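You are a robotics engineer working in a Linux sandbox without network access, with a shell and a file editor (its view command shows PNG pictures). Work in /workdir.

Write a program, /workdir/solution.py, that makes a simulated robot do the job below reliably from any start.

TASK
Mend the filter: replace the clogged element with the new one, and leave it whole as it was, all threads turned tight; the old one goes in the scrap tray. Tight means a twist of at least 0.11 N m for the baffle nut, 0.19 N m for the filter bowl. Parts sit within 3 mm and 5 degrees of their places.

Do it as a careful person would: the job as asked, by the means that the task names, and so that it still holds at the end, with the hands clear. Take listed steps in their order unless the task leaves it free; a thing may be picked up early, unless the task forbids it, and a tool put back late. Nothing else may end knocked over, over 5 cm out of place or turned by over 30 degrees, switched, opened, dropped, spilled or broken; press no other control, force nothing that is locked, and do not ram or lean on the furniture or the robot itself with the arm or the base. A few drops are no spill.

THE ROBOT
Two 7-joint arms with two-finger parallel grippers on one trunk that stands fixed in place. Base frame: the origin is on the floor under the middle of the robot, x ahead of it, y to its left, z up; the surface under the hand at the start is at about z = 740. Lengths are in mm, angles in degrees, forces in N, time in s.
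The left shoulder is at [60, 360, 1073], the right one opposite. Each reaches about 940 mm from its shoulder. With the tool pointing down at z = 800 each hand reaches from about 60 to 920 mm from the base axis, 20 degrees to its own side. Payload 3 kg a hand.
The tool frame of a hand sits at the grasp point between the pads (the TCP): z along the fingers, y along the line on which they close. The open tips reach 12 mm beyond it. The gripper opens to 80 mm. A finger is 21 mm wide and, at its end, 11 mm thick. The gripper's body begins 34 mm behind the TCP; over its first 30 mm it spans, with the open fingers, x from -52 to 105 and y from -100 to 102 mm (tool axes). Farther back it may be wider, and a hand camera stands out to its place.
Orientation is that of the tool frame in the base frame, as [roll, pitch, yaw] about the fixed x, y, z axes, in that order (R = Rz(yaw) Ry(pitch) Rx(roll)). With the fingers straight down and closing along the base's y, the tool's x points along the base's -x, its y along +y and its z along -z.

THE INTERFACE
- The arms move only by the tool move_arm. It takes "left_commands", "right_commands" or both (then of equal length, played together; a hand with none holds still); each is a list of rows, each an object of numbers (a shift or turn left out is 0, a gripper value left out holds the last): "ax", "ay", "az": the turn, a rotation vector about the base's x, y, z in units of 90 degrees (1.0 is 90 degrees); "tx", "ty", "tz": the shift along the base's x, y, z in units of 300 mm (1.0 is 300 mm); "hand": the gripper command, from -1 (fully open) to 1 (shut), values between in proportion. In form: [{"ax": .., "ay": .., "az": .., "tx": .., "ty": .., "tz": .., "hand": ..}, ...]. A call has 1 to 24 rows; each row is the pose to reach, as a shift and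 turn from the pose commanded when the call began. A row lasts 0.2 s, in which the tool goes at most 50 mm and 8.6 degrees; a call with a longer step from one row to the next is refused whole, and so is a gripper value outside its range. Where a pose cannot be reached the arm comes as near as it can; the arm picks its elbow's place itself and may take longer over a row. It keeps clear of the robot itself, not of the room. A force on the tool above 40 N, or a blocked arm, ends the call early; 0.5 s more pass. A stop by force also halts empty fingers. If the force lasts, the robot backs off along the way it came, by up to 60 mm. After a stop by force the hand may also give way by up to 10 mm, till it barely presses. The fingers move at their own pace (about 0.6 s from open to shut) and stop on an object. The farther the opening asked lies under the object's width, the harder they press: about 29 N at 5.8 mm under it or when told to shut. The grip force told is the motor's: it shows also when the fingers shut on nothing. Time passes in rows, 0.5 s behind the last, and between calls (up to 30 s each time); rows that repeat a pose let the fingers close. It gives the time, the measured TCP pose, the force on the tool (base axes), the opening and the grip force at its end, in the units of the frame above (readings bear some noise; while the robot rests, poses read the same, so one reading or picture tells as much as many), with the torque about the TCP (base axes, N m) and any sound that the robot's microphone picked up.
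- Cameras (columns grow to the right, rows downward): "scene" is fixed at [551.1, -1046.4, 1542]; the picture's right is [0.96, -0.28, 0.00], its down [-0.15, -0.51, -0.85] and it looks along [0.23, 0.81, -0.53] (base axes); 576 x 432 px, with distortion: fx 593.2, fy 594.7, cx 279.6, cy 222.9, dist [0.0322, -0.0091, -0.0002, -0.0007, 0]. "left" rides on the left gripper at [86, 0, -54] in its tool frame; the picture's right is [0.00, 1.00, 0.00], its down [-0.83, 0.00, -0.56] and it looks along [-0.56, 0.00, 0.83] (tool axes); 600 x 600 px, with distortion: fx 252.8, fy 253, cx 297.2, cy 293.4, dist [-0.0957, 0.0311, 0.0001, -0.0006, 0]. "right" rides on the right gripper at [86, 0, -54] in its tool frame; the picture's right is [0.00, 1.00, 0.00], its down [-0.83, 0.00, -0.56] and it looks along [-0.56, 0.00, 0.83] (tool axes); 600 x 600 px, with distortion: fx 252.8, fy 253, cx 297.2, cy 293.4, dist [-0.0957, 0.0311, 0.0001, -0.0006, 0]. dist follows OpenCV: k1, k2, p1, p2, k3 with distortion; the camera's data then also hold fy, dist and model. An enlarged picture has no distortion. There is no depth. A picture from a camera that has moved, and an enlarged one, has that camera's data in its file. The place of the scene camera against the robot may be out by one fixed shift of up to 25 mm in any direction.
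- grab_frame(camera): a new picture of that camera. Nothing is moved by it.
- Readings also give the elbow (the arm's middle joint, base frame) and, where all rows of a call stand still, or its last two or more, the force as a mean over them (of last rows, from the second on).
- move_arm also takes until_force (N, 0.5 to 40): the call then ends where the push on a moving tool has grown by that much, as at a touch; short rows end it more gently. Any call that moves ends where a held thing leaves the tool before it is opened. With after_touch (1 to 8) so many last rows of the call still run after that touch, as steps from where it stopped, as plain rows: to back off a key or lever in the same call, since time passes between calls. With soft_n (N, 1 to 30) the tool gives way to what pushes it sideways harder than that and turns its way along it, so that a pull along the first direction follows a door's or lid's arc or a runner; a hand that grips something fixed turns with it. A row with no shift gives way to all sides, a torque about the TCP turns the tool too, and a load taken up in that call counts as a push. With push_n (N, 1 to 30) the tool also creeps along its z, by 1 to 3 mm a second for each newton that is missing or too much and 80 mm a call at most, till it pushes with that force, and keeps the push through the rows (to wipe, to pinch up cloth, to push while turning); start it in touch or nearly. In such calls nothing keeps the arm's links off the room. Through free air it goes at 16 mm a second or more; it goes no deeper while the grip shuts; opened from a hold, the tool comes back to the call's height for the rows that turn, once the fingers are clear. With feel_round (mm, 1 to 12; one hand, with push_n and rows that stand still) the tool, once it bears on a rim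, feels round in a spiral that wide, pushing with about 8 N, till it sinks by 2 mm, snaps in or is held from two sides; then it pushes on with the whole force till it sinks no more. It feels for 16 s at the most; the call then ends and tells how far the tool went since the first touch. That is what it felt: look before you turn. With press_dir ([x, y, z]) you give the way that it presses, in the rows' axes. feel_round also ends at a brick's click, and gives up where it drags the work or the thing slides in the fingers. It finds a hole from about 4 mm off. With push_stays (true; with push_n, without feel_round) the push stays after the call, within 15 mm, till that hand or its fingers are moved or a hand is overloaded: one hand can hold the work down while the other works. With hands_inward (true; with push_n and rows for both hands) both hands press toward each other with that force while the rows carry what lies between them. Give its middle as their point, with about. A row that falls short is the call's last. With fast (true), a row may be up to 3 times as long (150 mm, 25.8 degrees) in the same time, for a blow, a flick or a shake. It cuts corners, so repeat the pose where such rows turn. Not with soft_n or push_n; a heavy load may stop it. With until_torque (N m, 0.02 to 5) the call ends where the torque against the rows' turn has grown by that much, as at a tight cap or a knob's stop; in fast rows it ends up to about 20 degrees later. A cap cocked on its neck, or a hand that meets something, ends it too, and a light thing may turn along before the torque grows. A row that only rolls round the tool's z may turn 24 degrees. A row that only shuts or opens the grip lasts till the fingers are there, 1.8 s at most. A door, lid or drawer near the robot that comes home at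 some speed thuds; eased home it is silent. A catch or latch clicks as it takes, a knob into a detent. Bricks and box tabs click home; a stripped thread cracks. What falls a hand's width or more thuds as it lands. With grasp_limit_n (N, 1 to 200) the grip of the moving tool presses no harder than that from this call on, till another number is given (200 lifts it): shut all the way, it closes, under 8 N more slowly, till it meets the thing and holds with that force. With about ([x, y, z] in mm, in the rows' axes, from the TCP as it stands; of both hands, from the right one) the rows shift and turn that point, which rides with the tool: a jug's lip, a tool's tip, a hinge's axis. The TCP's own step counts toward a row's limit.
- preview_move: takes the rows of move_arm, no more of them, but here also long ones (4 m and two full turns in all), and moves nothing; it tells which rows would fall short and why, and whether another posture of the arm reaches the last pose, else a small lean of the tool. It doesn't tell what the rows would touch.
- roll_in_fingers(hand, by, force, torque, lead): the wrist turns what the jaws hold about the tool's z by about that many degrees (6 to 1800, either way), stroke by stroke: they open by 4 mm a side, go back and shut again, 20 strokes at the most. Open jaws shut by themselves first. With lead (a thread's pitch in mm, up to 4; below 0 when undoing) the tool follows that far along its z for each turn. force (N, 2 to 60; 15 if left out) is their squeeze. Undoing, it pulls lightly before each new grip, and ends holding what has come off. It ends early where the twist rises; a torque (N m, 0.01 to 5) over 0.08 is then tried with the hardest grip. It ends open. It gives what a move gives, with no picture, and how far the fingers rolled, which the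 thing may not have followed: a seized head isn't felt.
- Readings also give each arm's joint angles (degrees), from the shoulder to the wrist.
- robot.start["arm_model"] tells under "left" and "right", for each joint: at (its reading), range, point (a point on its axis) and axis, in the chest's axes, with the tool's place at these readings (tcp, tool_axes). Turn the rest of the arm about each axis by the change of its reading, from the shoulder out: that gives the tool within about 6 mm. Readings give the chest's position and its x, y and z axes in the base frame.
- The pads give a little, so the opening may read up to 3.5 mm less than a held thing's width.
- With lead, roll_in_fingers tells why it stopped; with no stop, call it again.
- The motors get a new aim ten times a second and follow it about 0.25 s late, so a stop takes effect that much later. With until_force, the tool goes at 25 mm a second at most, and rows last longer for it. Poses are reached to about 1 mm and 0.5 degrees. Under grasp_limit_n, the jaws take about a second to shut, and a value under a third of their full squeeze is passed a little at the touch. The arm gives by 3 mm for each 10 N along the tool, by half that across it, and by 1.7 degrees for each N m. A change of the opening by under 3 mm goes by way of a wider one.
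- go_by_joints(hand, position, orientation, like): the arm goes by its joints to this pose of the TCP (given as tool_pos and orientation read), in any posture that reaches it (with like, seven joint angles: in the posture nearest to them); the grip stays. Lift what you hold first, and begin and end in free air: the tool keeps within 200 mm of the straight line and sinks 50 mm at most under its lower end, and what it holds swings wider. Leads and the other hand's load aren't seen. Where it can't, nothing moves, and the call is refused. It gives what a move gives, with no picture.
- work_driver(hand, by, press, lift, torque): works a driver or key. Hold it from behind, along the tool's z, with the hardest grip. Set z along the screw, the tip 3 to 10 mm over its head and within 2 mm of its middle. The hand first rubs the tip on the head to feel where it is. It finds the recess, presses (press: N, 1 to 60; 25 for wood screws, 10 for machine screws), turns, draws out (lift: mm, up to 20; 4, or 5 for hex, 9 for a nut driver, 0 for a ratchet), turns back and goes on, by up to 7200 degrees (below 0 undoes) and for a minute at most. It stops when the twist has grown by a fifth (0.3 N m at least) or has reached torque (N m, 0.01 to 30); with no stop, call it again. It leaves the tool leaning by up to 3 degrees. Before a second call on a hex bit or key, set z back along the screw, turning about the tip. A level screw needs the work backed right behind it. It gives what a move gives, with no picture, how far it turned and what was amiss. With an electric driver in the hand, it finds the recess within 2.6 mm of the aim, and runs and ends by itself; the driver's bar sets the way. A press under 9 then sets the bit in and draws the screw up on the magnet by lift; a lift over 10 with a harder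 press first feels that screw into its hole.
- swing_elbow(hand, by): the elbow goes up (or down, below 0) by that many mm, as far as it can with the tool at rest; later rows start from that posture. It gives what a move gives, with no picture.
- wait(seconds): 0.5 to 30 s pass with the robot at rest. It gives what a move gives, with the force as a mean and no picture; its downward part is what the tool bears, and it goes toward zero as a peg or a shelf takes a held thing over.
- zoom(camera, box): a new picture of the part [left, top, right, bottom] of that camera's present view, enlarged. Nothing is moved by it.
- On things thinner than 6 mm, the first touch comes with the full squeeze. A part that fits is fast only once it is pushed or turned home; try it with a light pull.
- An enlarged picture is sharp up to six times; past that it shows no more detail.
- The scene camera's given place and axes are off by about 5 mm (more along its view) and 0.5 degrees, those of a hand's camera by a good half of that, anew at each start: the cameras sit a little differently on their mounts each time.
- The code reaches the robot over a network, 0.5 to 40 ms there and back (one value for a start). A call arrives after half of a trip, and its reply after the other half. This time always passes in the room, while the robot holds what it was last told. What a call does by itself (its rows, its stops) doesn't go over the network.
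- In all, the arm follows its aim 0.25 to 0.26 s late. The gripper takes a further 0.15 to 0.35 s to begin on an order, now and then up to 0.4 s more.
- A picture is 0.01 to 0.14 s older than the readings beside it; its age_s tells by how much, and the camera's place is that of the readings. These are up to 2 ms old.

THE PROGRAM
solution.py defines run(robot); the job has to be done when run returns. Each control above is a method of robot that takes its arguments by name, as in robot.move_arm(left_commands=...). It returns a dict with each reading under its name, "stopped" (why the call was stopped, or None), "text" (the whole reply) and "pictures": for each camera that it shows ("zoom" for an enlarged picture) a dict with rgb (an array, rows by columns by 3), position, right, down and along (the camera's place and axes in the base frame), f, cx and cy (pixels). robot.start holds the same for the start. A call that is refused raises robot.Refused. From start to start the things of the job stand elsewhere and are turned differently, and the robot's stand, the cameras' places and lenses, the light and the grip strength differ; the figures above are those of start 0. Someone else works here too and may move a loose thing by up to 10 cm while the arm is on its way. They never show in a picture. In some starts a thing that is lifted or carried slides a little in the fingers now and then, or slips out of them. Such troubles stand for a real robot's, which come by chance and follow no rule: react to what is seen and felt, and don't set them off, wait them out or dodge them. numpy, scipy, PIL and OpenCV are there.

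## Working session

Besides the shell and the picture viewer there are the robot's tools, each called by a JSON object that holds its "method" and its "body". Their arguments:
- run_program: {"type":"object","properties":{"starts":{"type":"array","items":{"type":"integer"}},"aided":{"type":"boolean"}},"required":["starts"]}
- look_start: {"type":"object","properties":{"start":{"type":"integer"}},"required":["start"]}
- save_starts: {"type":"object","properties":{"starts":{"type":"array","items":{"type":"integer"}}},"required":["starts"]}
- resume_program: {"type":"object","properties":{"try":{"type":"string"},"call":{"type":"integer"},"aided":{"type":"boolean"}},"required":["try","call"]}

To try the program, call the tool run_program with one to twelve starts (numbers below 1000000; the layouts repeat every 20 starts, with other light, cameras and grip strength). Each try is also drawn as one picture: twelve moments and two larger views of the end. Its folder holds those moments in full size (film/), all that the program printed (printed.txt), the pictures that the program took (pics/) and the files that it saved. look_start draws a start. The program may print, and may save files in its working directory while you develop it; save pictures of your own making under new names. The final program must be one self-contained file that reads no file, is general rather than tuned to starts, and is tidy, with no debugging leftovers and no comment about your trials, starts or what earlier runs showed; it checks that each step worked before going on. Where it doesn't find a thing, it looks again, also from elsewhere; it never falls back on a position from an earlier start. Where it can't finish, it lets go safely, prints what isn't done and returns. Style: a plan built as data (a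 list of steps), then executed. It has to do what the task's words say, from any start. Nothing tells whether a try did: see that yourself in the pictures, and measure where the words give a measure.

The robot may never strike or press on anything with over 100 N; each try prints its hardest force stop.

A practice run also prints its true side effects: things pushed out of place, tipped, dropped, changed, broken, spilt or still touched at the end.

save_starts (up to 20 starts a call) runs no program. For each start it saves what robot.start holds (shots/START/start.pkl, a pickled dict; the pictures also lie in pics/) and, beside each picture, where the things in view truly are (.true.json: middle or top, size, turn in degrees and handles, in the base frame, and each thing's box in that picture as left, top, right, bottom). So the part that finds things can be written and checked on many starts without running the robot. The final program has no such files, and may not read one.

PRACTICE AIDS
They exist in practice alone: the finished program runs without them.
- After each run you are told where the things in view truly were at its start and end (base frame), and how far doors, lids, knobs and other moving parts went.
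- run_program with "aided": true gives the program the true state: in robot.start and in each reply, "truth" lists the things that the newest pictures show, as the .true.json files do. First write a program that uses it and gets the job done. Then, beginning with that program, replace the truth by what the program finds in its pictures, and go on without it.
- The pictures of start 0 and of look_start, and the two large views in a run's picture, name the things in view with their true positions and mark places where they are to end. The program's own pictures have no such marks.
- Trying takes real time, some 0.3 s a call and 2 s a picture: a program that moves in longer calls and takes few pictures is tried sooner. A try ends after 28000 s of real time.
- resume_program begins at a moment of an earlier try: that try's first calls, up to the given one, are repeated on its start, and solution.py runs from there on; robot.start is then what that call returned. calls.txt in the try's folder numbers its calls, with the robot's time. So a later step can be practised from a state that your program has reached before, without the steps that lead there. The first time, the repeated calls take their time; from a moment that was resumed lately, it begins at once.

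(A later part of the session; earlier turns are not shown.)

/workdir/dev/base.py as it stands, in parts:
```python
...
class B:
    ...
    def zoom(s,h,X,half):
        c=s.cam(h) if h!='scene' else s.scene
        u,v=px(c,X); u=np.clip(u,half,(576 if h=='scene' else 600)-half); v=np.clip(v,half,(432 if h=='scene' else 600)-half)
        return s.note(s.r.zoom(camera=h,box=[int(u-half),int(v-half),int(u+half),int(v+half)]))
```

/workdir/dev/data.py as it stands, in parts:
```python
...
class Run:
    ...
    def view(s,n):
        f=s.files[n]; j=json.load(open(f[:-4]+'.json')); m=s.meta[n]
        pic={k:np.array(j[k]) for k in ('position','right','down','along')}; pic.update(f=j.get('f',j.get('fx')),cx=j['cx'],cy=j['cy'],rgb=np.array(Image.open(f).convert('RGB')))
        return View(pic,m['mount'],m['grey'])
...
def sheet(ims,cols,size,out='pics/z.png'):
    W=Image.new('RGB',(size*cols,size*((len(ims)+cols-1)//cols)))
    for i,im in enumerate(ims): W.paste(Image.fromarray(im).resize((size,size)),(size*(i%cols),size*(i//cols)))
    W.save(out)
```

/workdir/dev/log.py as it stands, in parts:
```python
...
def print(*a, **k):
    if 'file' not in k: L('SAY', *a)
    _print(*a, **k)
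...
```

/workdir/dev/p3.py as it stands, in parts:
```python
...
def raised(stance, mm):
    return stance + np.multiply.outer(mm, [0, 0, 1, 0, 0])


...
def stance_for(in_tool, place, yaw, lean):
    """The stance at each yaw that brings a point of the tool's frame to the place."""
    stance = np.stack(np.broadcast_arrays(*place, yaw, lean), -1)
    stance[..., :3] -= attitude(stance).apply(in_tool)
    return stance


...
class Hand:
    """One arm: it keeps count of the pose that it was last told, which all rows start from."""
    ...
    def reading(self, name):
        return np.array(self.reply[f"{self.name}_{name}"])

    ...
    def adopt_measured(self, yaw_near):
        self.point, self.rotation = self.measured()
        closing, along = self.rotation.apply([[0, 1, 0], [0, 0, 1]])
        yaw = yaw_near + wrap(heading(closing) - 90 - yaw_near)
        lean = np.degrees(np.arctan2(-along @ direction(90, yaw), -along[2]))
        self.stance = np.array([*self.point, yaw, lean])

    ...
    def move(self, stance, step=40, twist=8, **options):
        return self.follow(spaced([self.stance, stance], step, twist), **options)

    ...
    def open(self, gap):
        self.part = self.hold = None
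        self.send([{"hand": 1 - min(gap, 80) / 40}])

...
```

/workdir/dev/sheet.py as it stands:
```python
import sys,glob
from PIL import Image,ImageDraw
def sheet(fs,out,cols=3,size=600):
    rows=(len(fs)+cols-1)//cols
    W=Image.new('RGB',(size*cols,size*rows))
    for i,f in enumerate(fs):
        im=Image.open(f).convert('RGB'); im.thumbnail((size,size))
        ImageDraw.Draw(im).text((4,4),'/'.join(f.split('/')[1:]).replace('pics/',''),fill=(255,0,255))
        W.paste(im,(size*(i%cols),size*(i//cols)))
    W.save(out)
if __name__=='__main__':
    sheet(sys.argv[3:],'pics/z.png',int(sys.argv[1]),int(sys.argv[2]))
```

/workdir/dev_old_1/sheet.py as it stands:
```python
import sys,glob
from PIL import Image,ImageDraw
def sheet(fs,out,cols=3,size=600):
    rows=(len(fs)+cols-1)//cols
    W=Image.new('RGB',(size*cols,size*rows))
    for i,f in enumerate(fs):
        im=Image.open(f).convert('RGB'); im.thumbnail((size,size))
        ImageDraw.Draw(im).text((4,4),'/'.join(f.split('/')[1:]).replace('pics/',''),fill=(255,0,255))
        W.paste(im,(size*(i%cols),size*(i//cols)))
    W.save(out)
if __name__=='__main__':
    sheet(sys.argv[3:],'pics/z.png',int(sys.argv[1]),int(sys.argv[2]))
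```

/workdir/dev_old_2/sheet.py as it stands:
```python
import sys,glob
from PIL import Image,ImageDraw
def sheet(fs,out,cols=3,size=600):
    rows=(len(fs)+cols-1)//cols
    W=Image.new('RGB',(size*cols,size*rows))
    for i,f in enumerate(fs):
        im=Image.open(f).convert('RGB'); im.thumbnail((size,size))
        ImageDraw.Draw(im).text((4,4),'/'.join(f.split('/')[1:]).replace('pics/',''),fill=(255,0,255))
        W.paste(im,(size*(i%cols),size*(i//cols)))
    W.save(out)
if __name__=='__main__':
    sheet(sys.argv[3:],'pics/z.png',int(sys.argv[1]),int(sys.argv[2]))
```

```bash
cd /workdir; cat > dev/s.sh <<'EOF'
#!/bin/sh
# s.sh RUN [from-time] [to-time]: the log without the moves
grep -v "^ *[0-9.]*   \. " runs/$1/log.txt | awk -v a=${2:-0} -v b=${3:-99999} '$1>=a && $1<=b' | sed 's/ cpu [0-9.]*$//; s/array//g; s/  */ /g' | cut -c1-${4:-170}
EOF
chmod +x dev/s.sh; for d in runs/017_*; do echo == $d; grep "FORCED\| SAY\|PREVIEW" $d/log.txt | cut -c1-130 | awk '{t=$1; $1=""; c[$0]++; if(c[$0]<=3) print t,$0}'; done; dev/s.sh 017_start211 70 | head -20; dev/s.sh 017_start210 60 | head -50;
```

```text
== runs/017_start200
87.6  FORCED DROP filter bowl [ 731.6 -215.9 946.6]
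87.6  SAY set the filter bowl aside: the filter bowl slipped out of the fingers
264.3  SAY put the new element on the stem: the new element slipped out of the fingers
565.7  SAY The filter is mended.
== runs/017_start201
240.3  SAY put the new element on the stem: the fingers met something on their way to the new element
502.6  SAY The filter is mended.
== runs/017_start202
525.2  SAY The filter is mended.
== runs/017_start203
253.1  FORCED DROP new element [ 727. -231.9 888.5]
253.1  SAY put the new element on the stem: the new element slipped out of the fingers
561.6  SAY The filter is mended.
== runs/017_start204
358.2  FORCED DROP baffle nut [765.5 49.9 886.7]
358.2  SAY put the baffle nut on: the baffle nut slipped out of the fingers
387.9  FORCED DROP baffle nut [765. 51.9 882.8]
387.9  SAY put the baffle nut on: the baffle nut slipped out of the fingers
407.6  SAY put the baffle nut on: the baffle nut lies where no hand can take it
416.0  SAY put the baffle nut on: the baffle nut lies where no hand can take it
420.9  SAY put the baffle nut on: the baffle nut lies where no hand can take it
434.2  SAY Not done: put the baffle nut on; screw the baffle nut tight; put the filter bowl on; screw the filter bowl tight; draw
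== runs/017_start205
519.3  SAY The filter is mended.
== runs/017_start206
80.1  SAY set the filter bowl aside: the filter bowl slipped out of the fingers
183.7  SAY set the baffle nut aside: the baffle nut slipped out of the fingers
530.2  SAY The filter is mended.
== runs/017_start208
173.5  FORCED DROP baffle nut [ 656.6 -243.1 876.9]
173.5  SAY set the baffle nut aside: the baffle nut slipped out of the fingers
420.1  FORCED DROP filter bowl [700.5 -52.1 939.7]
420.1  SAY put the filter bowl on: the filter bowl slipped out of the fingers
539.1  SAY The filter is mended.
== runs/017_start209
200.8  FORCED DROP baffle nut [ 798.3 -356.7 876.9]
200.8  SAY set the baffle nut aside: the baffle nut slipped out of the fingers
428.4  FORCED DROP filter bowl [ 756.1 -173.5 947.6]
428.4  SAY put the filter bowl on: the filter bowl slipped out of the fingers
606.8  SAY The filter is mended.
== runs/017_start210
75.5  FORCED DROP filter bowl [ 745.8 -118.2 946.5]
75.5  SAY set the filter bowl aside: the filter bowl slipped out of the fingers
146.2  SAY set the filter bowl aside: the filter bowl slipped out of the fingers
182.2  SAY set the filter bowl aside: the filter bowl slipped out of the fingers
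228.0  SAY set the filter bowl aside: the filter bowl was not found
262.8  SAY set the filter bowl aside: the filter bowl was not found
298.8  SAY set the filter bowl aside: the filter bowl was not found
336.7  SAY Not done: set the filter bowl aside; unscrew the baffle nut; set the baffle nut aside; put the clogged element in the s
== runs/017_start211
110.2  SAY set the baffle nut aside: the baffle nut lies where no hand can take it
118.7  SAY set the baffle nut aside: the baffle nut lies where no hand can take it
124.0  SAY set the baffle nut aside: the baffle nut lies where no hand can take it
148.1  SAY Not done: set the baffle nut aside; put the clogged element in the scrap tray; put the new element on the stem; put the
== runs/017_start212
438.7  FORCED DROP filter bowl [764.4 49.1 946.3]
438.7  SAY put the filter bowl on: the filter bowl slipped out of the fingers
587.1  SAY The filter is mended.
 82.3 unscrew [765. -50.2]
 90.2 check_goal bench [ 745. -360.]
 100.3 examine filter bowl pic 65 0.66 at [ 745.1 -359.3 790. ] tip 0 err [0.1 0.7 0. ] truetilt 0
 100.3 STEP unscrew the baffle nut
 100.3 unscrew [765. -50.2]
 100.3 STEP set the baffle nut aside
 100.3 can_reach True [758. -41.5 864.5 110. 0. ] [ 655. -165. 756.5 80. 0. ]
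 100.3 choose_grip right [758. -41.5 864.5 110. 0. ] slant -0 skew 0 -> bench [ 655. -165.]
 110.2 examine baffle nut pic 70 0.52 at [778.3 -26.4 762.4] tip 102 err [ 13.3 23.6 -93.6] truetilt 0
 110.2 SAY set the baffle nut aside: the baffle nut lies where no hand can take it
 118.7 SAY set the baffle nut aside: the baffle nut lies where no hand can take it
 124.0 SAY set the baffle nut aside: the baffle nut lies where no hand can take it
 124.0 SAY set the baffle nut aside: the baffle nut lies where no hand can take it
 124.0 SAY set the baffle nut aside: the baffle nut lies where no hand can take it
 124.0 SAY set the baffle nut aside: the baffle nut lies where no hand can take it
 124.0 SAY set the baffle nut aside: the baffle nut lies where no hand can take it
 148.1 SAY Not done: set the baffle nut aside; put the clogged element in the scrap tray; put the new element on the stem; put the baffle nut on; screw the baffle nut tig
 148.1 END
 69.0 unscrew [764.8 -49.6]
 69.0 STEP set the filter bowl aside
 75.5 FORCED DROP filter bowl [ 745.8 -118.2 946.5]
 75.5 SAY set the filter bowl aside: the filter bowl slipped out of the fingers
 76.7 examine filter bowl pic 47 0.62 at [ 722.3 -263.9 762. ] tip 92 err [-0.7 -0.9 0. ] truetilt 93
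 76.7 examine filter bowl pic 48 0.00 at [678. 595.3 762. ] tip 92 err [-45. 858.3 0. ] truetilt 93
 76.7 examine filter bowl pic 49 0.00 at [598.8 610.1 762. ] tip 92 err [-124.2 873.1 0. ] truetilt 93
 76.7 can_reach True [ 731.8 -251.6 764.8 52.4 0. ] [655. 60. 764.8 200. -0. ]
 76.7 choose_grip right [ 731.8 -251.6 764.8 52.4 0. ] slant -93 skew 0 -> shift [655. 60.]
 87.4 examine filter bowl pic 53 0.56 at [ 722.6 -263.2 762. ] tip 92 err [-0.4 -0.2 0. ] truetilt 93
 90.3 examine filter bowl pic 55 0.53 at [ 722.5 -262.9 762. ] tip 92 err [-0.5 0.1 0. ] truetilt 93
 106.6 check_goal shift [655. 60.]
 115.7 examine filter bowl pic 69 0.61 at [670.8 64.7 762. ] tip 92 err [0.8 0.7 0. ] truetilt 93
 115.7 can_reach True [654.2 58.6 764. 200.1 40. ] [ 713.8 -227.1 810.6 60. -44.5]
 115.7 choose_grip right [654.2 58.6 764. 200.1 40. ] slant -52 skew 0 -> bench [ 715. -225.]
 120.9 examine filter bowl pic 73 0.61 at [670.6 64.2 762. ] tip 92 err [0.6 0.2 0. ] truetilt 93
 123.8 examine filter bowl pic 75 0.57 at [670.4 65.1 762. ] tip 92 err [0.4 1.1 0. ] truetilt 93
 143.0 check_goal bench [ 715. -225.]
 146.2 SAY set the filter bowl aside: the filter bowl slipped out of the fingers
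 148.8 examine filter bowl pic 90 0.00 at [ 727.4 -175.1 762. ] tip 92 err [ 35.4 105.9 0. ] truetilt 93
 153.8 examine filter bowl pic 94 0.54 at [ 692.2 -280.6 762. ] tip 92 err [0.2 0.4 0. ] truetilt 93
 153.8 examine filter bowl pic 95 0.54 at [ 692.1 -280.8 762. ] tip 92 err [0.1 0.2 0. ] truetilt 93
 153.8 examine filter bowl pic 96 0.00 at [769.5 141.5 762. ] tip 92 err [ 77.5 422.5 0. ] truetilt 93
 153.8 can_reach True [ 686.1 -295.1 764.8 67.2 0. ] [655. 60. 764.8 20. 0. ]
 153.8 choose_grip right [ 686.1 -295.1 764.8 67.2 0. ] slant 92 skew 0 -> shift [655. 60.]
 164.0 examine filter bowl pic 100 0.64 at [ 692.3 -280.6 762. ] tip 92 err [0.3 0.4 0. ] truetilt 93
 166.9 examine filter bowl pic 102 0.65 at [ 691.9 -280.1 762. ] tip 92 err [-0.1 0.9 0. ] truetilt 93
 182.2 SAY set the filter bowl aside: the filter bowl slipped out of the fingers
 184.5 examine filter bowl pic 114 0.00 at [732.2 604.9 790. ] tip 0 err [ 829.2 1061.9 768. ] truetilt 93
 184.5 examine filter bowl pic 115 0.00 at [767.5 603.5 790. ] tip 0 err [ 864.5 1060.5 768. ] truetilt 93
 184.5 examine filter bowl pic 116 0.00 at [922.8 600.1 762. ] tip 92 err [1019.8 1057.1 740. ] truetilt 93
 201.0 examine filter bowl pic 124 0.00 at [805.8 47.6 762. ] tip 92 err [902.8 504.6 740. ] truetilt 93
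 213.0 examine filter bowl pic 130 0.00 at [817.4 139.4 762. ] tip 92 err [914.4 596.4 740. ] truetilt 93
 221.8 examine filter bowl pic 134 0.00 at [769.8 140. 762. ] tip 92 err [866.8 597. 740. ] truetilt 93
 228.0 SAY set the filter bowl aside: the filter bowl was not found
 239.1 examine filter bowl pic 146 0.00 at [789.7 115.7 762. ] tip 92 err [886.7 572.7 740. ] truetilt 93
 250.2 examine filter bowl pic 152 0.00 at [783.4 125.7 790. ] tip 0 err [880.4 582.7 768. ] truetilt 93
 258.6 examine filter bowl pic 156 0.00 at [777.4 139.5 762. ] tip 92 err [874.4 596.5 740. ] truetilt 93
 262.8 SAY set the filter bowl aside: the filter bowl was not found
 272.4 examine filter bowl pic 168 0.00 at [1134.1 597.8 762. ] tip 92 err [1231.1 1054.8 740. ] truetilt 93
 272.4 examine filter bowl pic 169 0.00 at [1044.6 597.1 762. ] tip 92 err [1141.6 1054.1 740. ] truetilt 93
 272.4 examine filter bowl pic 170 0.00 at [1000.4 597.3 762. ] tip 92 err [1097.4 1054.3 740. ] truetilt 93
 293.5 examine filter bowl pic 179 0.00 at [776.1 146.2 762. ] tip 92 err [873.1 603.2 740. ] truetilt 93
 298.8 SAY set the filter bowl aside: the filter bowl was not found
 307.2 examine filter bowl pic 190 0.00 at [1177. 593.6 762. ] tip 92 err [1274. 1050.6 740. ] truetilt 93
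 307.2 examine filter bowl pic 191 0.00 at [1132.7 595.8 762. ] tip 92 err [1229.7 1052.8 740. ] truetilt 93
 307.2 examine filter bowl pic 192 0.00 at [1033.1 596.5 762. ] tip 92 err [1130.1 1053.5 740. ] truetilt 93
 328.7 examine filter bowl pic 201 0.00 at [772.9 145.7 762. ] tip 92 err [869.9 602.7 740. ] truetilt 93
 334.3 SAY set the filter bowl aside: the filter bowl was not found
 336.7 SAY Not done: set the filter bowl aside; unscrew the baffle nut; set the baffle nut aside; put the clogged element in the scrap tray; put the new element on the st
```

```bash
cd /workdir && dev/s.sh 017_start204 290 | head -50; dev/s.sh 017_start201 200 300
```

```text
 291.9 can_reach True [ 713. -276.3 764. 50. -8. ] [764.7 50.4 840. 30. -8. ]
 291.9 choose_grip right [ 713. -276.3 764. 50. -8. ] slant -8 skew 0 -> filter [765.1 50.7]
 294.9 examine new element pic 175 0.74 at [ 714.4 -276.8 756. ] tip 0 err [0.4 0.2 0. ] truetilt 0
 297.4 examine new element pic 177 0.59 at [ 715. -275.9 756. ] tip 0 err [1. 1.1 0. ] truetilt 0
 316.6 height_on_filter new element pic 189 0.79 rise 15.00 (([764., 50., 847.]), 0)
 316.6 is_down False foot 15.0 true (([764., 50., 847.]), 0)
 322.6 is_down True foot -0.2 true (([765., 50., 832.]), 0)
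 335.9 height_on_filter new element pic 200 0.79 rise 0.00 (([766., 50., 832.]), 0)
 335.9 STEP put the baffle nut on
 335.9 can_reach True [654.7 -72.5 756.5 -80. 0. ] [765.1 50.7 870.5 -70. 0. ]
 335.9 choose_grip left [654.7 -72.5 756.5 -80. 0. ] slant -0 skew 0 -> filter [765.1 50.7]
 340.4 examine baffle nut pic 205 0.64 at [654.7 -73.3 748. ] tip 0 err [-0.3 0.7 0. ] truetilt 0
 344.0 examine baffle nut pic 207 0.60 at [654.6 -72.9 748. ] tip 0 err [-0.4 1.1 0. ] truetilt 0
 358.2 FORCED DROP baffle nut [765.5 49.9 886.7]
 358.2 SAY put the baffle nut on: the baffle nut slipped out of the fingers
 361.8 examine baffle nut pic 220 0.60 at [562.5 -4.5 748. ] tip 0 err [0.5 1.5 0. ] truetilt 0
 361.8 examine baffle nut pic 221 0.27 at [683.7 169.6 754.4] tip 102 err [121.7 175.6 6.4] truetilt 0
 361.8 height_on_filter baffle nut pic 222 0.00 rise -4.00 (([562., -6., 748.]), 0)
 361.8 can_reach True [562.5 -4.5 756.5 -80. 0. ] [765.1 50.7 870.5 -70. 0. ]
 361.8 choose_grip left [562.5 -4.5 756.5 -80. 0. ] slant -0 skew 0 -> filter [765.1 50.7]
 369.3 examine baffle nut pic 226 0.58 at [562.5 -5.4 748. ] tip 0 err [0.5 0.6 0. ] truetilt 0
 373.0 examine baffle nut pic 228 0.61 at [562. -5.2 748. ] tip 0 err [-0. 0.8 0. ] truetilt 0
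 387.9 FORCED DROP baffle nut [765. 51.9 882.8]
 387.9 SAY put the baffle nut on: the baffle nut slipped out of the fingers
 391.1 examine baffle nut pic 241 0.29 at [679.6 189.4 748. ] tip 180 err [676.6 -39.6 694. ] truetilt 0
 391.1 height_on_filter baffle nut pic 242 0.00 rise -4.00 (([ 3., 229., 54.]), 0)
 391.1 height_on_filter baffle nut pic 244 0.00 rise 3.40 (([ 3., 229., 54.]), 0)
 396.6 height_on_filter baffle nut pic 247 0.00 rise 6.60 (([ 3., 229., 54.]), 0)
 402.2 height_on_filter baffle nut pic 251 0.00 rise 4.20 (([ 3., 229., 54.]), 0)
 407.6 examine baffle nut pic 255 0.61 at [799.9 71.6 762.4] tip 102 err [ 796.9 -157.4 708.4] truetilt 0
 407.6 height_on_filter baffle nut pic 256 0.00 rise 3.20 (([ 3., 229., 54.]), 0)
 407.6 SAY put the baffle nut on: the baffle nut lies where no hand can take it
 416.0 SAY put the baffle nut on: the baffle nut lies where no hand can take it
 420.9 SAY put the baffle nut on: the baffle nut lies where no hand can take it
 420.9 SAY put the baffle nut on: the baffle nut lies where no hand can take it
 420.9 SAY put the baffle nut on: the baffle nut lies where no hand can take it
 434.2 SAY Not done: put the baffle nut on; screw the baffle nut tight; put the filter bowl on; screw the filter bowl tight; draw the hands clear.
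 434.2 END
 215.3 check_goal tray [806. -31.2]
 226.6 examine clogged element pic 135 0.64 at [806.9 -30.4 760. ] tip 0 err [-0.1 -0.4 0. ] truetilt 0
 226.6 STEP put the new element on the stem
 226.6 can_reach True [ 850.7 -280.2 764. 20. -8. ] [ 765.1 -251. 840. 50. -8. ]
 226.6 choose_grip right [ 850.7 -280.2 764. 20. -8. ] slant -8 skew 0 -> filter [ 765.4 -250.7]
 231.5 examine new element pic 139 0.71 at [ 846.9 -281.2 756. ] tip 0 err [-0.1 -0.2 0. ] truetilt 0
 234.1 examine new element pic 141 0.60 at [ 847.5 -280.8 756. ] tip 0 err [0.5 0.2 0. ] truetilt 0
 240.3 SAY put the new element on the stem: the fingers met something on their way to the new element
 243.3 examine new element pic 150 0.72 at [ 847.1 -281.3 756. ] tip 0 err [ 0.1 -0.3 0. ] truetilt 0
 243.3 examine new element pic 151 0.25 at [982.6 368.2 751.5] tip 90 err [135.6 649.2 -4.5] truetilt 0
 243.3 examine new element pic 152 0.27 at [1075.9 395.6 751.5] tip 90 err [228.9 676.6 -4.5] truetilt 0
 243.3 can_reach True [ 847.1 -281.3 764. 140. 0. ] [ 765.4 -250.7 840. 50. 0. ]
 243.3 choose_grip right [ 847.1 -281.3 764. 140. 0. ] slant -0 skew 0 -> filter [ 765.4 -250.7]
 252.8 examine new element pic 156 0.73 at [ 846.8 -281.1 756. ] tip 0 err [-0.2 -0.1 0. ] truetilt 0
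 255.2 examine new element pic 158 0.66 at [ 846.7 -281. 756. ] tip 0 err [-0.3 -0. 0. ] truetilt 0
 275.4 is_down True foot 0.4 true (([ 765., -249., 832.]), 0)
 280.4 height_on_filter new element pic 174 0.82 rise 0.60 (([ 765., -249., 832.]), 0)
 280.4 STEP put the baffle nut on
 280.4 can_reach True [ 669.2 -107.4 756.5 70. 0. ] [ 765.4 -250.7 870.5 50. 0. ]
 280.4 choose_grip right [ 669.2 -107.4 756.5 70. 0. ] slant -0 skew 0 -> filter [ 765.4 -250.7]
 284.6 examine baffle nut pic 179 0.60 at [ 669.5 -107.4 748. ] tip 0 err [ 0.5 -1.4 0. ] truetilt 0
 288.3 examine baffle nut pic 181 0.64 at [ 669.2 -107. 748. ] tip 0 err [ 0.2 -1. 0. ] truetilt 0
```

```bash
cd /workdir && awk '$1>=232 && $1<=241' runs/017_start201/log.txt | grep "  \. " | cut -c1-300; echo; awk '$1>=124 && $1<=184' runs/017_start210/log.txt | grep "  \. " | cut -c1-250
```

```text
 234.1   . 140 r 5   [846.6, -281.7, 805.6] [-179.9, 8.0, -160.2] F [0.0, -0.3, -0.3] T 0.0 gap 42.8 
 236.2   . 142 r 2   [846.5, -280.8, 790.1] [-179.9, 7.9, -160.2] F [0.2, -0.1, 0.1] T -0.01 gap 42.8 
 237.1   . 143 r 2   [847.5, -281.5, 791.1] [-179.9, 8.0, -159.7] F [-0.3, -0.2, 0.0] T 0.0 gap 42.8 
 238.0   . 144 r 2   [847.4, -280.4, 790.8] [-179.9, 8.0, -159.7] F [0.3, 0.7, -0.8] T 0.0 gap 42.8 
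 238.9   . 145 r 2   [847.4, -280.7, 790.4] [-179.9, 8.0, -160.2] F [0.2, 0.0, 0.6] T 0.02 gap 42.8 
 240.3   . 146 r 6  {'until_force': 6} [848.2, -280.8, 782.7] [-179.9, 7.8, -160.3] F [1.1, -0.3, 0.7] T -0.04 gap 42.8 stopped in row 4 (right hand): the force on the tool changed by as much as was asked; the commanded pose now lies on the row's line, as far along as the tool got

 126.5   . 76 r 2   [653.6, 59.5, 814.4] [179.7, -40.0, 20.6] F [0.2, -0.7, -0.1] T 0.01 gap 61.9 
 127.5   . 77 r 2   [654.1, 58.4, 813.2] [179.7, -40.0, 20.6] F [-0.3, -0.4, 0.2] T 0.01 gap 61.9 
 128.4   . 78 r 2   [653.5, 59.9, 813.0] [179.7, -40.0, 20.6] F [0.7, -0.6, -0.3] T 0.01 gap 61.9 
 129.4   . 79 r 2   [653.6, 58.8, 813.3] [-179.9, -39.6, 20.3] F [0.7, -0.5, 0.2] T 0.02 gap 61.9 
 131.9   . 80 r 10  {'until_force': 6} [653.8, 57.5, 763.1] [-179.9, -39.6, 20.3] F [-0.5, 0.0, -0.8] T 0.02 gap 61.9 
 133.6   . 81 r 1 H1.00  [653.8, 57.5, 763.2] [-179.9, -39.7, 20.3] F [0.4, -0.1, -0.4] T 0.02 gap 40.6 
 138.3   . 82 r 12   [654.1, 57.8, 929.2] [-179.9, -39.6, 20.2] F [-0.1, 0.4, -0.1] T 0.0 gap 40.6 
 143.0   . 83 r 21   [713.6, -227.8, 930.6] [179.8, 44.6, -120.3] F [-0.4, 0.9, -0.8] T 0.02 gap 40.5 
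 144.3   . 85 r 1   [713.6, -228.1, 921.9] [179.7, 44.6, -120.3] F [-0.1, -0.2, -0.2] T 0.01 gap 40.5 
 146.2   . 86 r 6   [714.2, -228.2, 848.7] [179.6, 44.5, -120.4] F [0.8, 0.3, -0.8] T 0.04 gap 0.0 heard: thud | stopped in row 6 (right hand): the held thing left the tool; the commanded pose is now the measured one
 147.3   . 87 r 1 H0.00  [714.4, -227.5, 849.6] [179.6, 44.5, -120.4] F [0.9, 0.7, 1.2] T 0.0 gap 39.7 
 148.8   . 88 r 5   [714.4, -227.5, 935.7] [179.5, 44.5, -120.4] F [0.7, 0.7, 0.3] T 0.02 gap 39.7 
 153.8   . 92 r 10   [599.9, -233.6, 991.8] [180.0, 0.1, -179.9] F [-0.1, -0.1, -0.1] T -0.01 gap 39.7 
 162.8   . 98 r 9   [686.4, -294.9, 866.8] [179.9, 0.1, -112.6] F [0.2, 0.0, 0.2] T 0.01 gap 39.7 
 164.0   . 99 r 1 H-0.55  [686.3, -294.8, 866.4] [179.9, 0.0, -112.6] F [-0.5, -0.4, 0.1] T 0.0 gap 61.9 
 166.9   . 101 r 3   [686.4, -295.2, 829.7] [179.9, 0.0, -112.6] F [-0.6, -0.6, -0.1] T 0.01 gap 61.9 
 169.8   . 103 r 2   [686.5, -294.8, 814.4] [179.9, 0.0, -112.6] F [0.4, 0.0, 0.8] T -0.01 gap 61.9 
 170.7   . 104 r 2   [686.4, -294.3, 814.7] [179.9, 0.0, -113.1] F [0.2, -1.1, -0.1] T -0.02 gap 61.9 
 171.6   . 105 r 2   [685.2, -293.9, 815.0] [179.9, 0.0, -113.1] F [-0.2, -0.1, 0.7] T 0.02 gap 61.9 
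 172.6   . 106 r 2   [686.1, -294.4, 814.8] [179.9, 0.0, -113.1] F [0.1, 0.5, -0.7] T -0.02 gap 61.9 
 175.1   . 107 r 10  {'until_force': 6} [685.8, -293.8, 765.8] [179.9, 0.1, -113.1] F [-0.1, 0.5, -0.6] T 0.02 gap 61.9 
 176.8   . 108 r 1 H1.00  [685.8, -294.0, 765.8] [179.9, 0.0, -113.1] F [-0.1, 0.3, 1.4] T 0.02 gap 41.0 
 179.6   . 109 r 8   [685.3, -294.2, 882.7] [179.9, 0.0, -113.2] F [-0.6, -0.8, -0.5] T 0.01 gap 41.0 
 182.2   . 110 r 12   [661.7, -25.3, 882.7] [179.8, -0.1, -148.5] F [0.9, 0.8, 0.3] T 0.02 gap 0.2 heard: thud, thud, thud | stopped in row 11 (right hand): the held thing left the tool; the commanded pose is now the measured one
 183.4   . 111 r 1 H0.00  [661.8, -27.9, 882.9] [179.8, -0.1, -148.3] F [-0.1, -0.3, 0.7] T -0.03 gap 40.2 
```

```bash
cd /workdir && for s in 200 206; do awk '/slipped/{print prev2; print prev; print} {prev2=prev; prev=$0}' runs/017_start$s/log.txt | cut -c1-250; dev/s.sh 017_start$s | grep -A1 "SAY.*slipped" | grep examine; done; ls runs/017_start210/film
```

```text
  87.6   . 52 r 1 H1.00  [731.7, -215.9, 946.7] [-179.8, 0.0, -82.6] F [-0.1, -0.3, 0.3] T 0.03 gap 0.0 
  87.6 FORCED DROP filter bowl [ 731.6 -215.9  946.6]
  87.6 SAY set the filter bowl aside: the filter bowl slipped out of the fingers
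 261.7   . 154 r 1 H1.00  [835.2, -289.8, 764.0] [179.9, 0.0, -99.8] F [0.7, 0.3, 1.1] T -0.03 gap 22.1 
 264.3   . 155 r 8   [835.2, -289.2, 881.4] [179.9, 0.0, -99.8] F [0.3, 0.6, -0.5] T -0.01 gap 0.0 
 264.3 SAY put the new element on the stem: the new element slipped out of the fingers
 88.9 examine filter bowl pic 55 0.63 at [ 731.1 -202.3 790. ] tip 0 err [-0.9 -0.3 0. ] truetilt 0
 267.3 examine new element pic 160 0.77 at [ 847.2 -304.9 751.5] tip 90 err [-0.8 0.1 -0.5] truetilt 90
  75.5   . 46 r 4   [765.8, 0.9, 944.5] [179.9, 0.3, 27.2] F [0.4, 0.6, -0.3] T -0.01 gap 41.1 
  80.1   . 47 r 18   [670.4, -134.1, 944.9] [-179.8, 0.2, -109.5] F [0.0, 0.3, -0.3] T -0.01 gap 0.0 heard: thud | stopped in row 18 (right hand): the held thing left the tool; the commanded pose is now the measured one
  80.1 SAY set the filter bowl aside: the filter bowl slipped out of the fingers
 179.8 STEP set the baffle nut aside
 183.7   . 102 r 19   [789.1, -206.6, 878.1] [-179.8, 0.4, -68.4] F [-0.5, -1.6, -0.1] T -0.03 gap 0.2 heard: thud | stopped in row 14 (right hand): the held thing left the tool; the commanded pose is now the measured one
 183.7 SAY set the baffle nut aside: the baffle nut slipped out of the fingers
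 81.2 examine filter bowl pic 50 0.68 at [ 685.2 -112.4 790. ] tip 0 err [ 0.2 -0.4 0. ] truetilt 0
 185.9 examine baffle nut pic 106 0.69 at [ 779.7 -135.8 748. ] tip 0 err [-0.3 -0.8 0. ] truetilt 0
00_0s.png
01_18s.png
02_43s.png
03_63s.png
04_80s.png
05_107s.png
06_127s.png
07_160s.png
08_190s.png
09_226s.png
10_291s.png
11_337s.png
```

```bash
cd /workdir && grep " survey" runs/017_start201/log.txt | cut -c1-420; grep -l "until_force': 6.*stopped" runs/01[57]_*/log.txt; grep -h "until_force': 6} .* gap \(4[0-9]\|6[0-9]\)\.[0-9] .*stopped" runs/01[57]_*/log.txt | grep -v "gap 4[01]\." | cut -c1-160; python3 - <<'EOF'
exec(open('dev/data.py').read())
r=Run('017_start201'); ns=sorted(r.files); print(ns[:40])
from PIL import Image
sheet([r.view(n).picture['rgb'] for n in (ns[0],ns[1],139,149)],2,600)
EOF
```

```text
   4.1 survey (array([ 772., -250.]), np.float64(1.5)) (array([806.6, -29.9]), np.float64(0.3698918696541237)) [(array([1008. , -313.1,  858.7]), array([ 30. , 225. , 148.5]), np.float64(3.0000000000000004))] cpu 8.2
runs/017_start200/log.txt
runs/017_start201/log.txt
runs/017_start202/log.txt
runs/017_start203/log.txt
runs/017_start204/log.txt
runs/017_start205/log.txt
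runs/017_start206/log.txt
runs/017_start209/log.txt
runs/017_start212/log.txt
 240.3   . 146 r 6  {'until_force': 6} [848.2, -280.8, 782.7] [-179.9, 7.8, -160.3] F [1.1, -0.3, 0.7] T -0.04 gap 42.8 stopped in row 4 (right hand): the force
[3, 4, 5, 6, 7, 8, 9, 10, 11, 12, 13, 14, 15, 18, 20, 22, 26, 48, 56, 64, 107, 113, 114, 115, 127, 135, 139, 141, 149, 150, 151, 152, 156, 158, 174, 179, 181, 189, 199, 254]
```

View /workdir/pics/z.png

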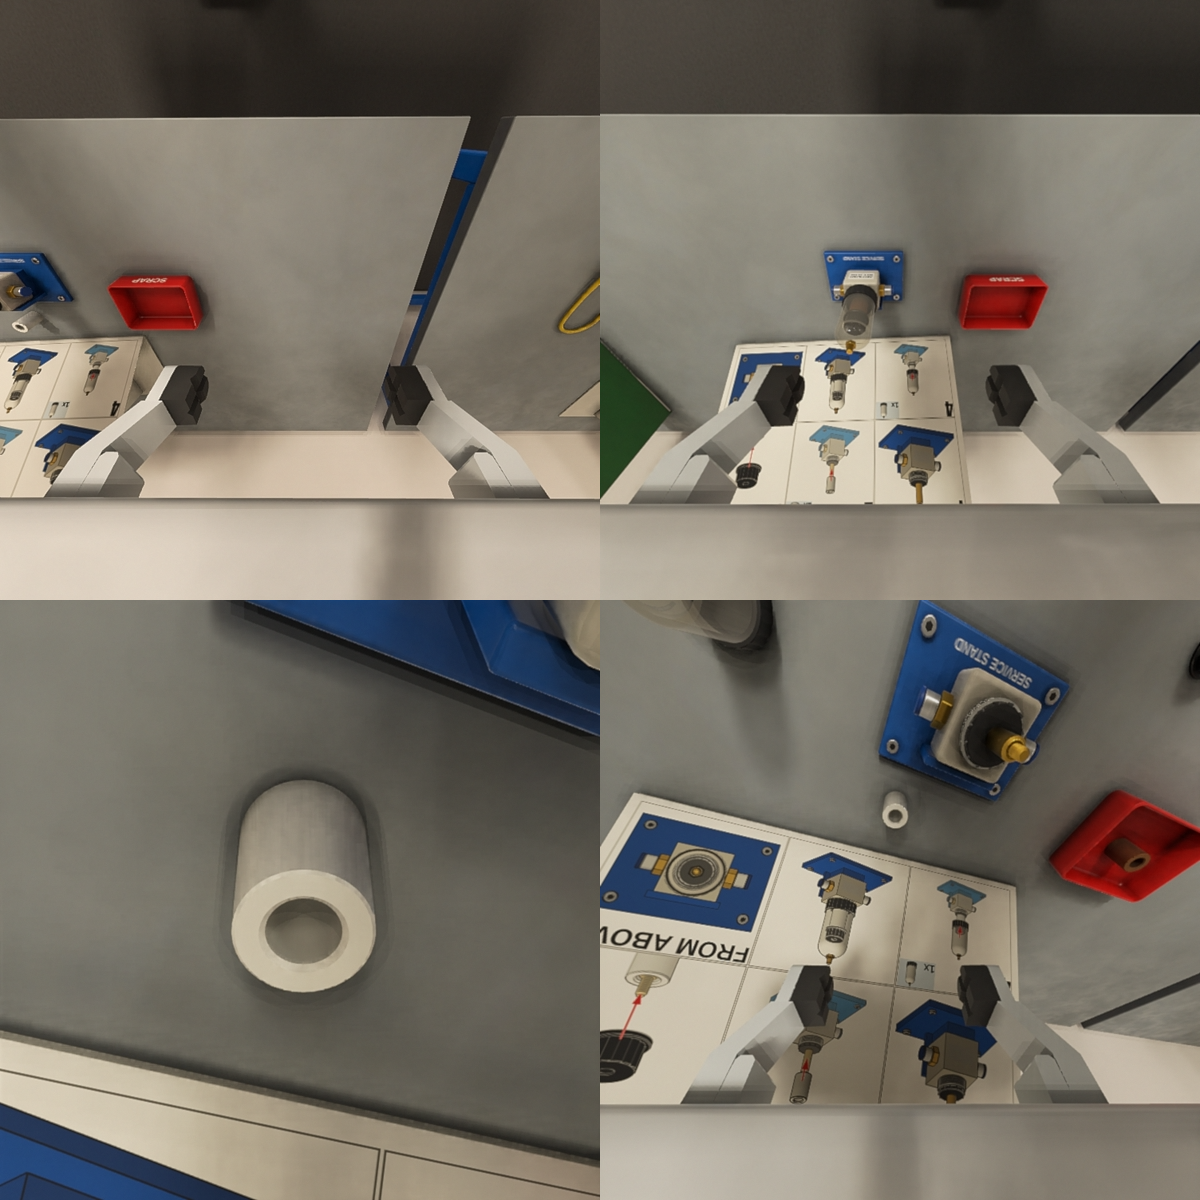

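```bash
cd /workdir && sed -n 143,148p runs/017_start201/calls.txt | cut -c1-150; cat > solution.py <<'EOF'
import numpy as np
def run(robot):
    for k in range(12):
        r = robot.move_arm(right_commands=[{"tz": -2/300}]*3)
        print(r["right_tool_pos"], r["right_wrist_force"], r["right_wrist_torque"], r["right_joint angles"] if k%4==0 else "")
        if np.linalg.norm(r["right_wrist_force"]) > 6: break
    robot.zoom(camera="scene", box=[200, 130, 380, 310])
    robot.grab_frame(camera="left")
EOF
```

```text
143 237.1 s move_arm
144 238.0 s move_arm
145 238.9 s move_arm
146 240.3 s move_arm
147 241.2 s move_arm
148 243.3 s move_arm
```

{"method": "resume_program", "body": {"try": "017_start201", "call": 145, "aided": true}}

```text
start 201: the program ran to its end; ended at 243 s after 7 calls; force stops 0; side effects: none; picture: runs/018_start201/film.png
truly, at the start (base frame, mm): new element middle [847.0, -281.0, 756.0], turned -88.0 degrees; baffle nut middle [765.0, -250.0, 856.0], turned -90.0 degrees; filter bowl middle [765.0, -250.0, 852.0], turned -90.0 degrees; clogged element middle [765.0, -250.0, 832.0], turned -90.0 degrees; scrap tray top [805.0, -30.0, 744.0], turned -90.0 degrees
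truly, at the end (base frame, mm): new element middle [847.0, -281.0, 756.0], turned -88.0 degrees; baffle nut middle [669.0, -105.0, 748.0], turned 56.0 degrees; filter bowl middle [760.0, -420.0, 790.0], turned 123.0 degrees; clogged element middle [807.0, -30.0, 760.0], turned -140.0 degrees; scrap tray top [805.0, -30.0, 744.0], turned -90.0 degrees; leaflet middle [1003.0, -302.0, 873.0], turned -86.0 degrees; scrap tray middle [805.0, -30.0, 757.0], turned -90.0 degrees
[847.1, -281.0, 788.0] [1.6, -0.4, 0.1] [-0.01, 0.12, -0.08] [0.9, 63.1, 7.0, 63.6, -5.5, 46.0, -12.6]
[847.4, -280.9, 785.7] [1.4, 0.2, 2.2] [0.04, 0.23, -0.12] 
[847.4, -280.7, 784.7] [2.5, 0.2, 2.4] [0.05, 0.38, -0.15] 
[847.5, -280.8, 783.5] [4.1, 0.7, 4.1] [0.1, 0.51, -0.15] 
[847.3, -280.5, 782.0] [4.7, 0.6, 3.9] [0.12, 0.66, -0.22] [1.0, 64.4, 7.0, 61.8, -5.3, 47.3, -12.6]
```

```bash
cd /workdir && ls runs/018_start201/pics; python3 dev/sheet.py 2 700 $(ls runs/018_start201/pics/*.png | tail -2)
```

```text
182_zoom.json
182_zoom.png
183_left.json
183_left.png
```

View /workdir/pics/z.png

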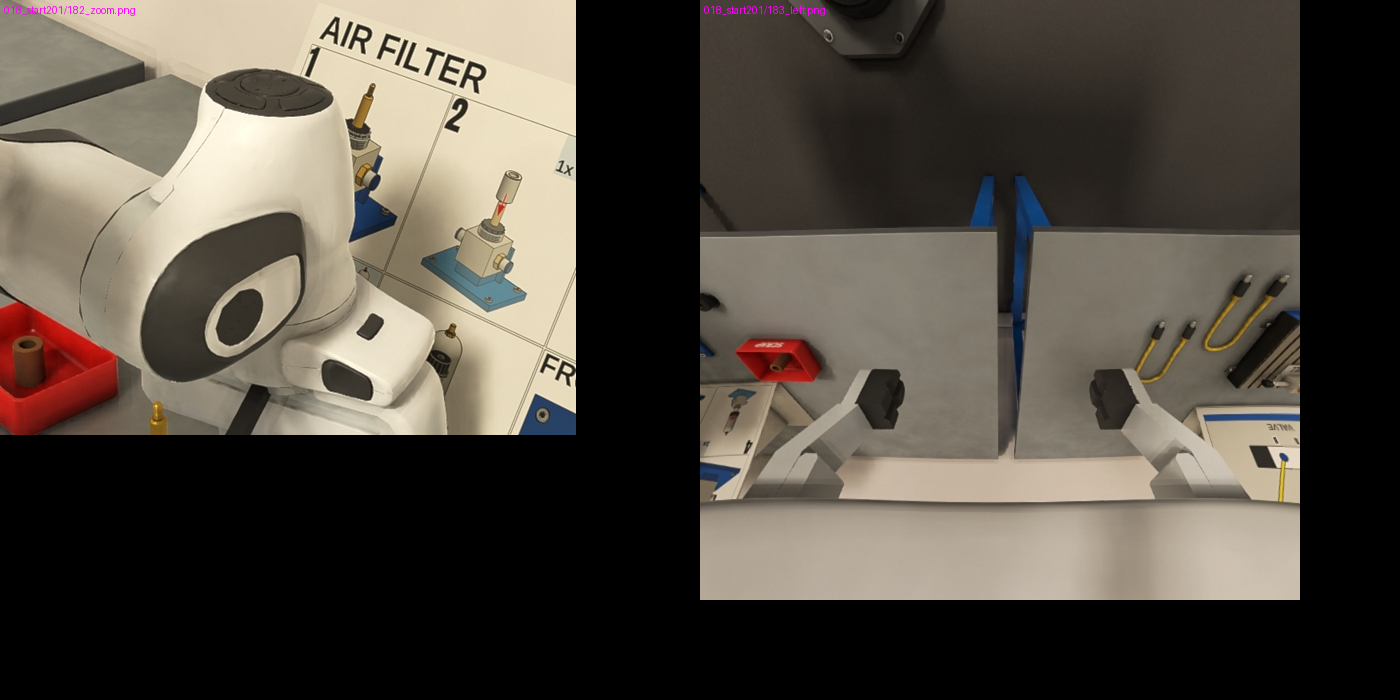

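```bash
cd /workdir && cat dev/p1.py dev/p2.py dev/p3.py > solution.py && cat >> solution.py <<'EOF'
def run(robot):
    h = Hand.__new__(Hand); h.robot, h.name, h.side, h.part, h.reply = robot, "right", -1, None, robot.start
    h.adopt_measured(20); h.move(raised(h.stance, 130), 20); h.open(0)
    for yaw, xs in ((180, (48, 60, 75, 95)), (0, (-48, -62))):
        for x in xs:
            out = []
            for y in (-88, -60, -35, 0, 35, 60, 88):
                st = stance_for(np.array([x, y, 0.]), np.array([765, -250, 900.]), yaw, 0)
                h.move(st, 30); h.move(raised(st, -70), 8, until_force=4) or h.move(raised(st, -140), 5, until_force=4)
                z = h.reading("tool_pos")[2]
                out.append("%4.0f%s" % (z - 858, "*" if h.reply["stopped"] else " "))
                h.move(np.r_[h.stance[:2], 900, h.stance[3:]], 30)
            print(x, *out)
EOF
```

```text
(no output)
```

{"method": "resume_program", "body": {"try": "017_start201", "call": 145, "aided": true}}

```text
start 201: the program ran to its end; ended at 619 s after 170 calls; force stops 0; side effects: none; picture: runs/019_start201/film.png
truly, at the start (base frame, mm): new element middle [847.0, -281.0, 756.0], turned -88.0 degrees; baffle nut middle [765.0, -250.0, 856.0], turned -90.0 degrees; filter bowl middle [765.0, -250.0, 852.0], turned -90.0 degrees; clogged element middle [765.0, -250.0, 832.0], turned -90.0 degrees; scrap tray top [805.0, -30.0, 744.0], turned -90.0 degrees
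truly, at the end (base frame, mm): new element middle [847.0, -281.0, 756.0], turned -88.0 degrees; baffle nut middle [669.0, -105.0, 748.0], turned 56.0 degrees; filter bowl middle [761.0, -420.0, 790.0], turned 123.0 degrees; clogged element middle [807.0, -30.0, 760.0], turned -140.0 degrees; scrap tray top [805.0, -30.0, 744.0], turned -90.0 degrees; leaflet middle [1003.0, -302.0, 873.0], turned -86.0 degrees; scrap tray middle [805.0, -30.0, 757.0], turned -90.0 degrees
48  -66*  -57*  -64*  -79*  -57*  -49*  -81*
60  -80*  -96*  -98   -75*  -94*  -90*  -93*
75  -98   -98   -98   -62*  -98   -98   -98 
95  -98   -98   -98   -50*  -98   -98   -98 
-48  -81*  -59*  -64*  -45*  -55*  -46*  -65*
-62  -97   -98   -98   -87*  -94*  -85*  -95*
```

```bash
cd /workdir && cat dev/p1.py dev/p2.py dev/p3.py > solution.py && cat >> solution.py <<'EOF'
def run(robot):
    h = Hand.__new__(Hand); h.robot, h.name, h.side, h.part, h.reply = robot, "right", -1, None, robot.start
    h.adopt_measured(20); h.move(raised(h.stance, 130), 20); h.open(10)
    for y in (-100, -80, -62, 62, 80, 100):
        out = []
        for x in (18, 28, 36, 42, 48, 53):
            st = stance_for(np.array([-x, y, 0.]), np.array([765, -250, 845.]), 0, 0)
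            h.move(st, 30); h.move(raised(st, -62), 3, until_force=3)
            F = h.reading("wrist_force"); z = h.reading("tool_pos")[2]
            out.append("%4.0f%s(%.0f,%.0f)" % (z - 858, "*" if h.reply["stopped"] else " ", F[0], F[2]))
            h.move(np.r_[h.stance[:2], 845, h.stance[3:]], 30)
        print(y, *out)
EOF
```

```text
(no output)
```

{"method": "resume_program", "body": {"try": "017_start201", "call": 145, "aided": true}}

```text
start 201: the program ran to its end; ended at 422 s after 110 calls; force stops 0; side effects: none; picture: runs/020_start201/film.png
truly, at the start (base frame, mm): new element middle [847.0, -281.0, 756.0], turned -88.0 degrees; baffle nut middle [765.0, -250.0, 856.0], turned -90.0 degrees; filter bowl middle [765.0, -250.0, 852.0], turned -90.0 degrees; clogged element middle [765.0, -250.0, 832.0], turned -90.0 degrees; scrap tray top [805.0, -30.0, 744.0], turned -90.0 degrees
truly, at the end (base frame, mm): new element middle [847.0, -281.0, 756.0], turned -88.0 degrees; baffle nut middle [669.0, -105.0, 748.0], turned 56.0 degrees; filter bowl middle [761.0, -420.0, 790.0], turned 123.0 degrees; clogged element middle [807.0, -30.0, 760.0], turned -140.0 degrees; scrap tray top [805.0, -30.0, 744.0], turned -90.0 degrees; leaflet middle [1003.0, -302.0, 873.0], turned -86.0 degrees; scrap tray middle [805.0, -30.0, 757.0], turned -90.0 degrees
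-100  -34*(-0,-1)  -34*(0,1)  -46*(0,0)  -75 (-0,-1)  -74 (1,0)  -75 (-0,-1)
-80  -34*(-1,0)  -34*(1,-0)  -46*(0,-0)  -58*(-1,-1)  -75*(-0,-0)  -75 (-1,0)
-62  -33*(0,1)  -34*(-0,-0)  -44*(-0,1)  -50*(-0,1)  -57*(-0,0)  -75*(1,-1)
62  -26*(0,-0)  -30*(-0,-0)  -35*(-1,0)  -39*(-1,-1)  -47*(-0,-0)  -56*(-0,0)
80  -31*(-0,-0)  -34*(0,0)  -40*(1,-0)  -48*(-0,1)  -58*(-0,-0)  -72*(1,0)
100  -35*(-0,-0)  -34*(-0,0)  -45*(-0,-0)  -60*(-0,-0)  -66*(-0,1)  -71*(-1,-1)
```

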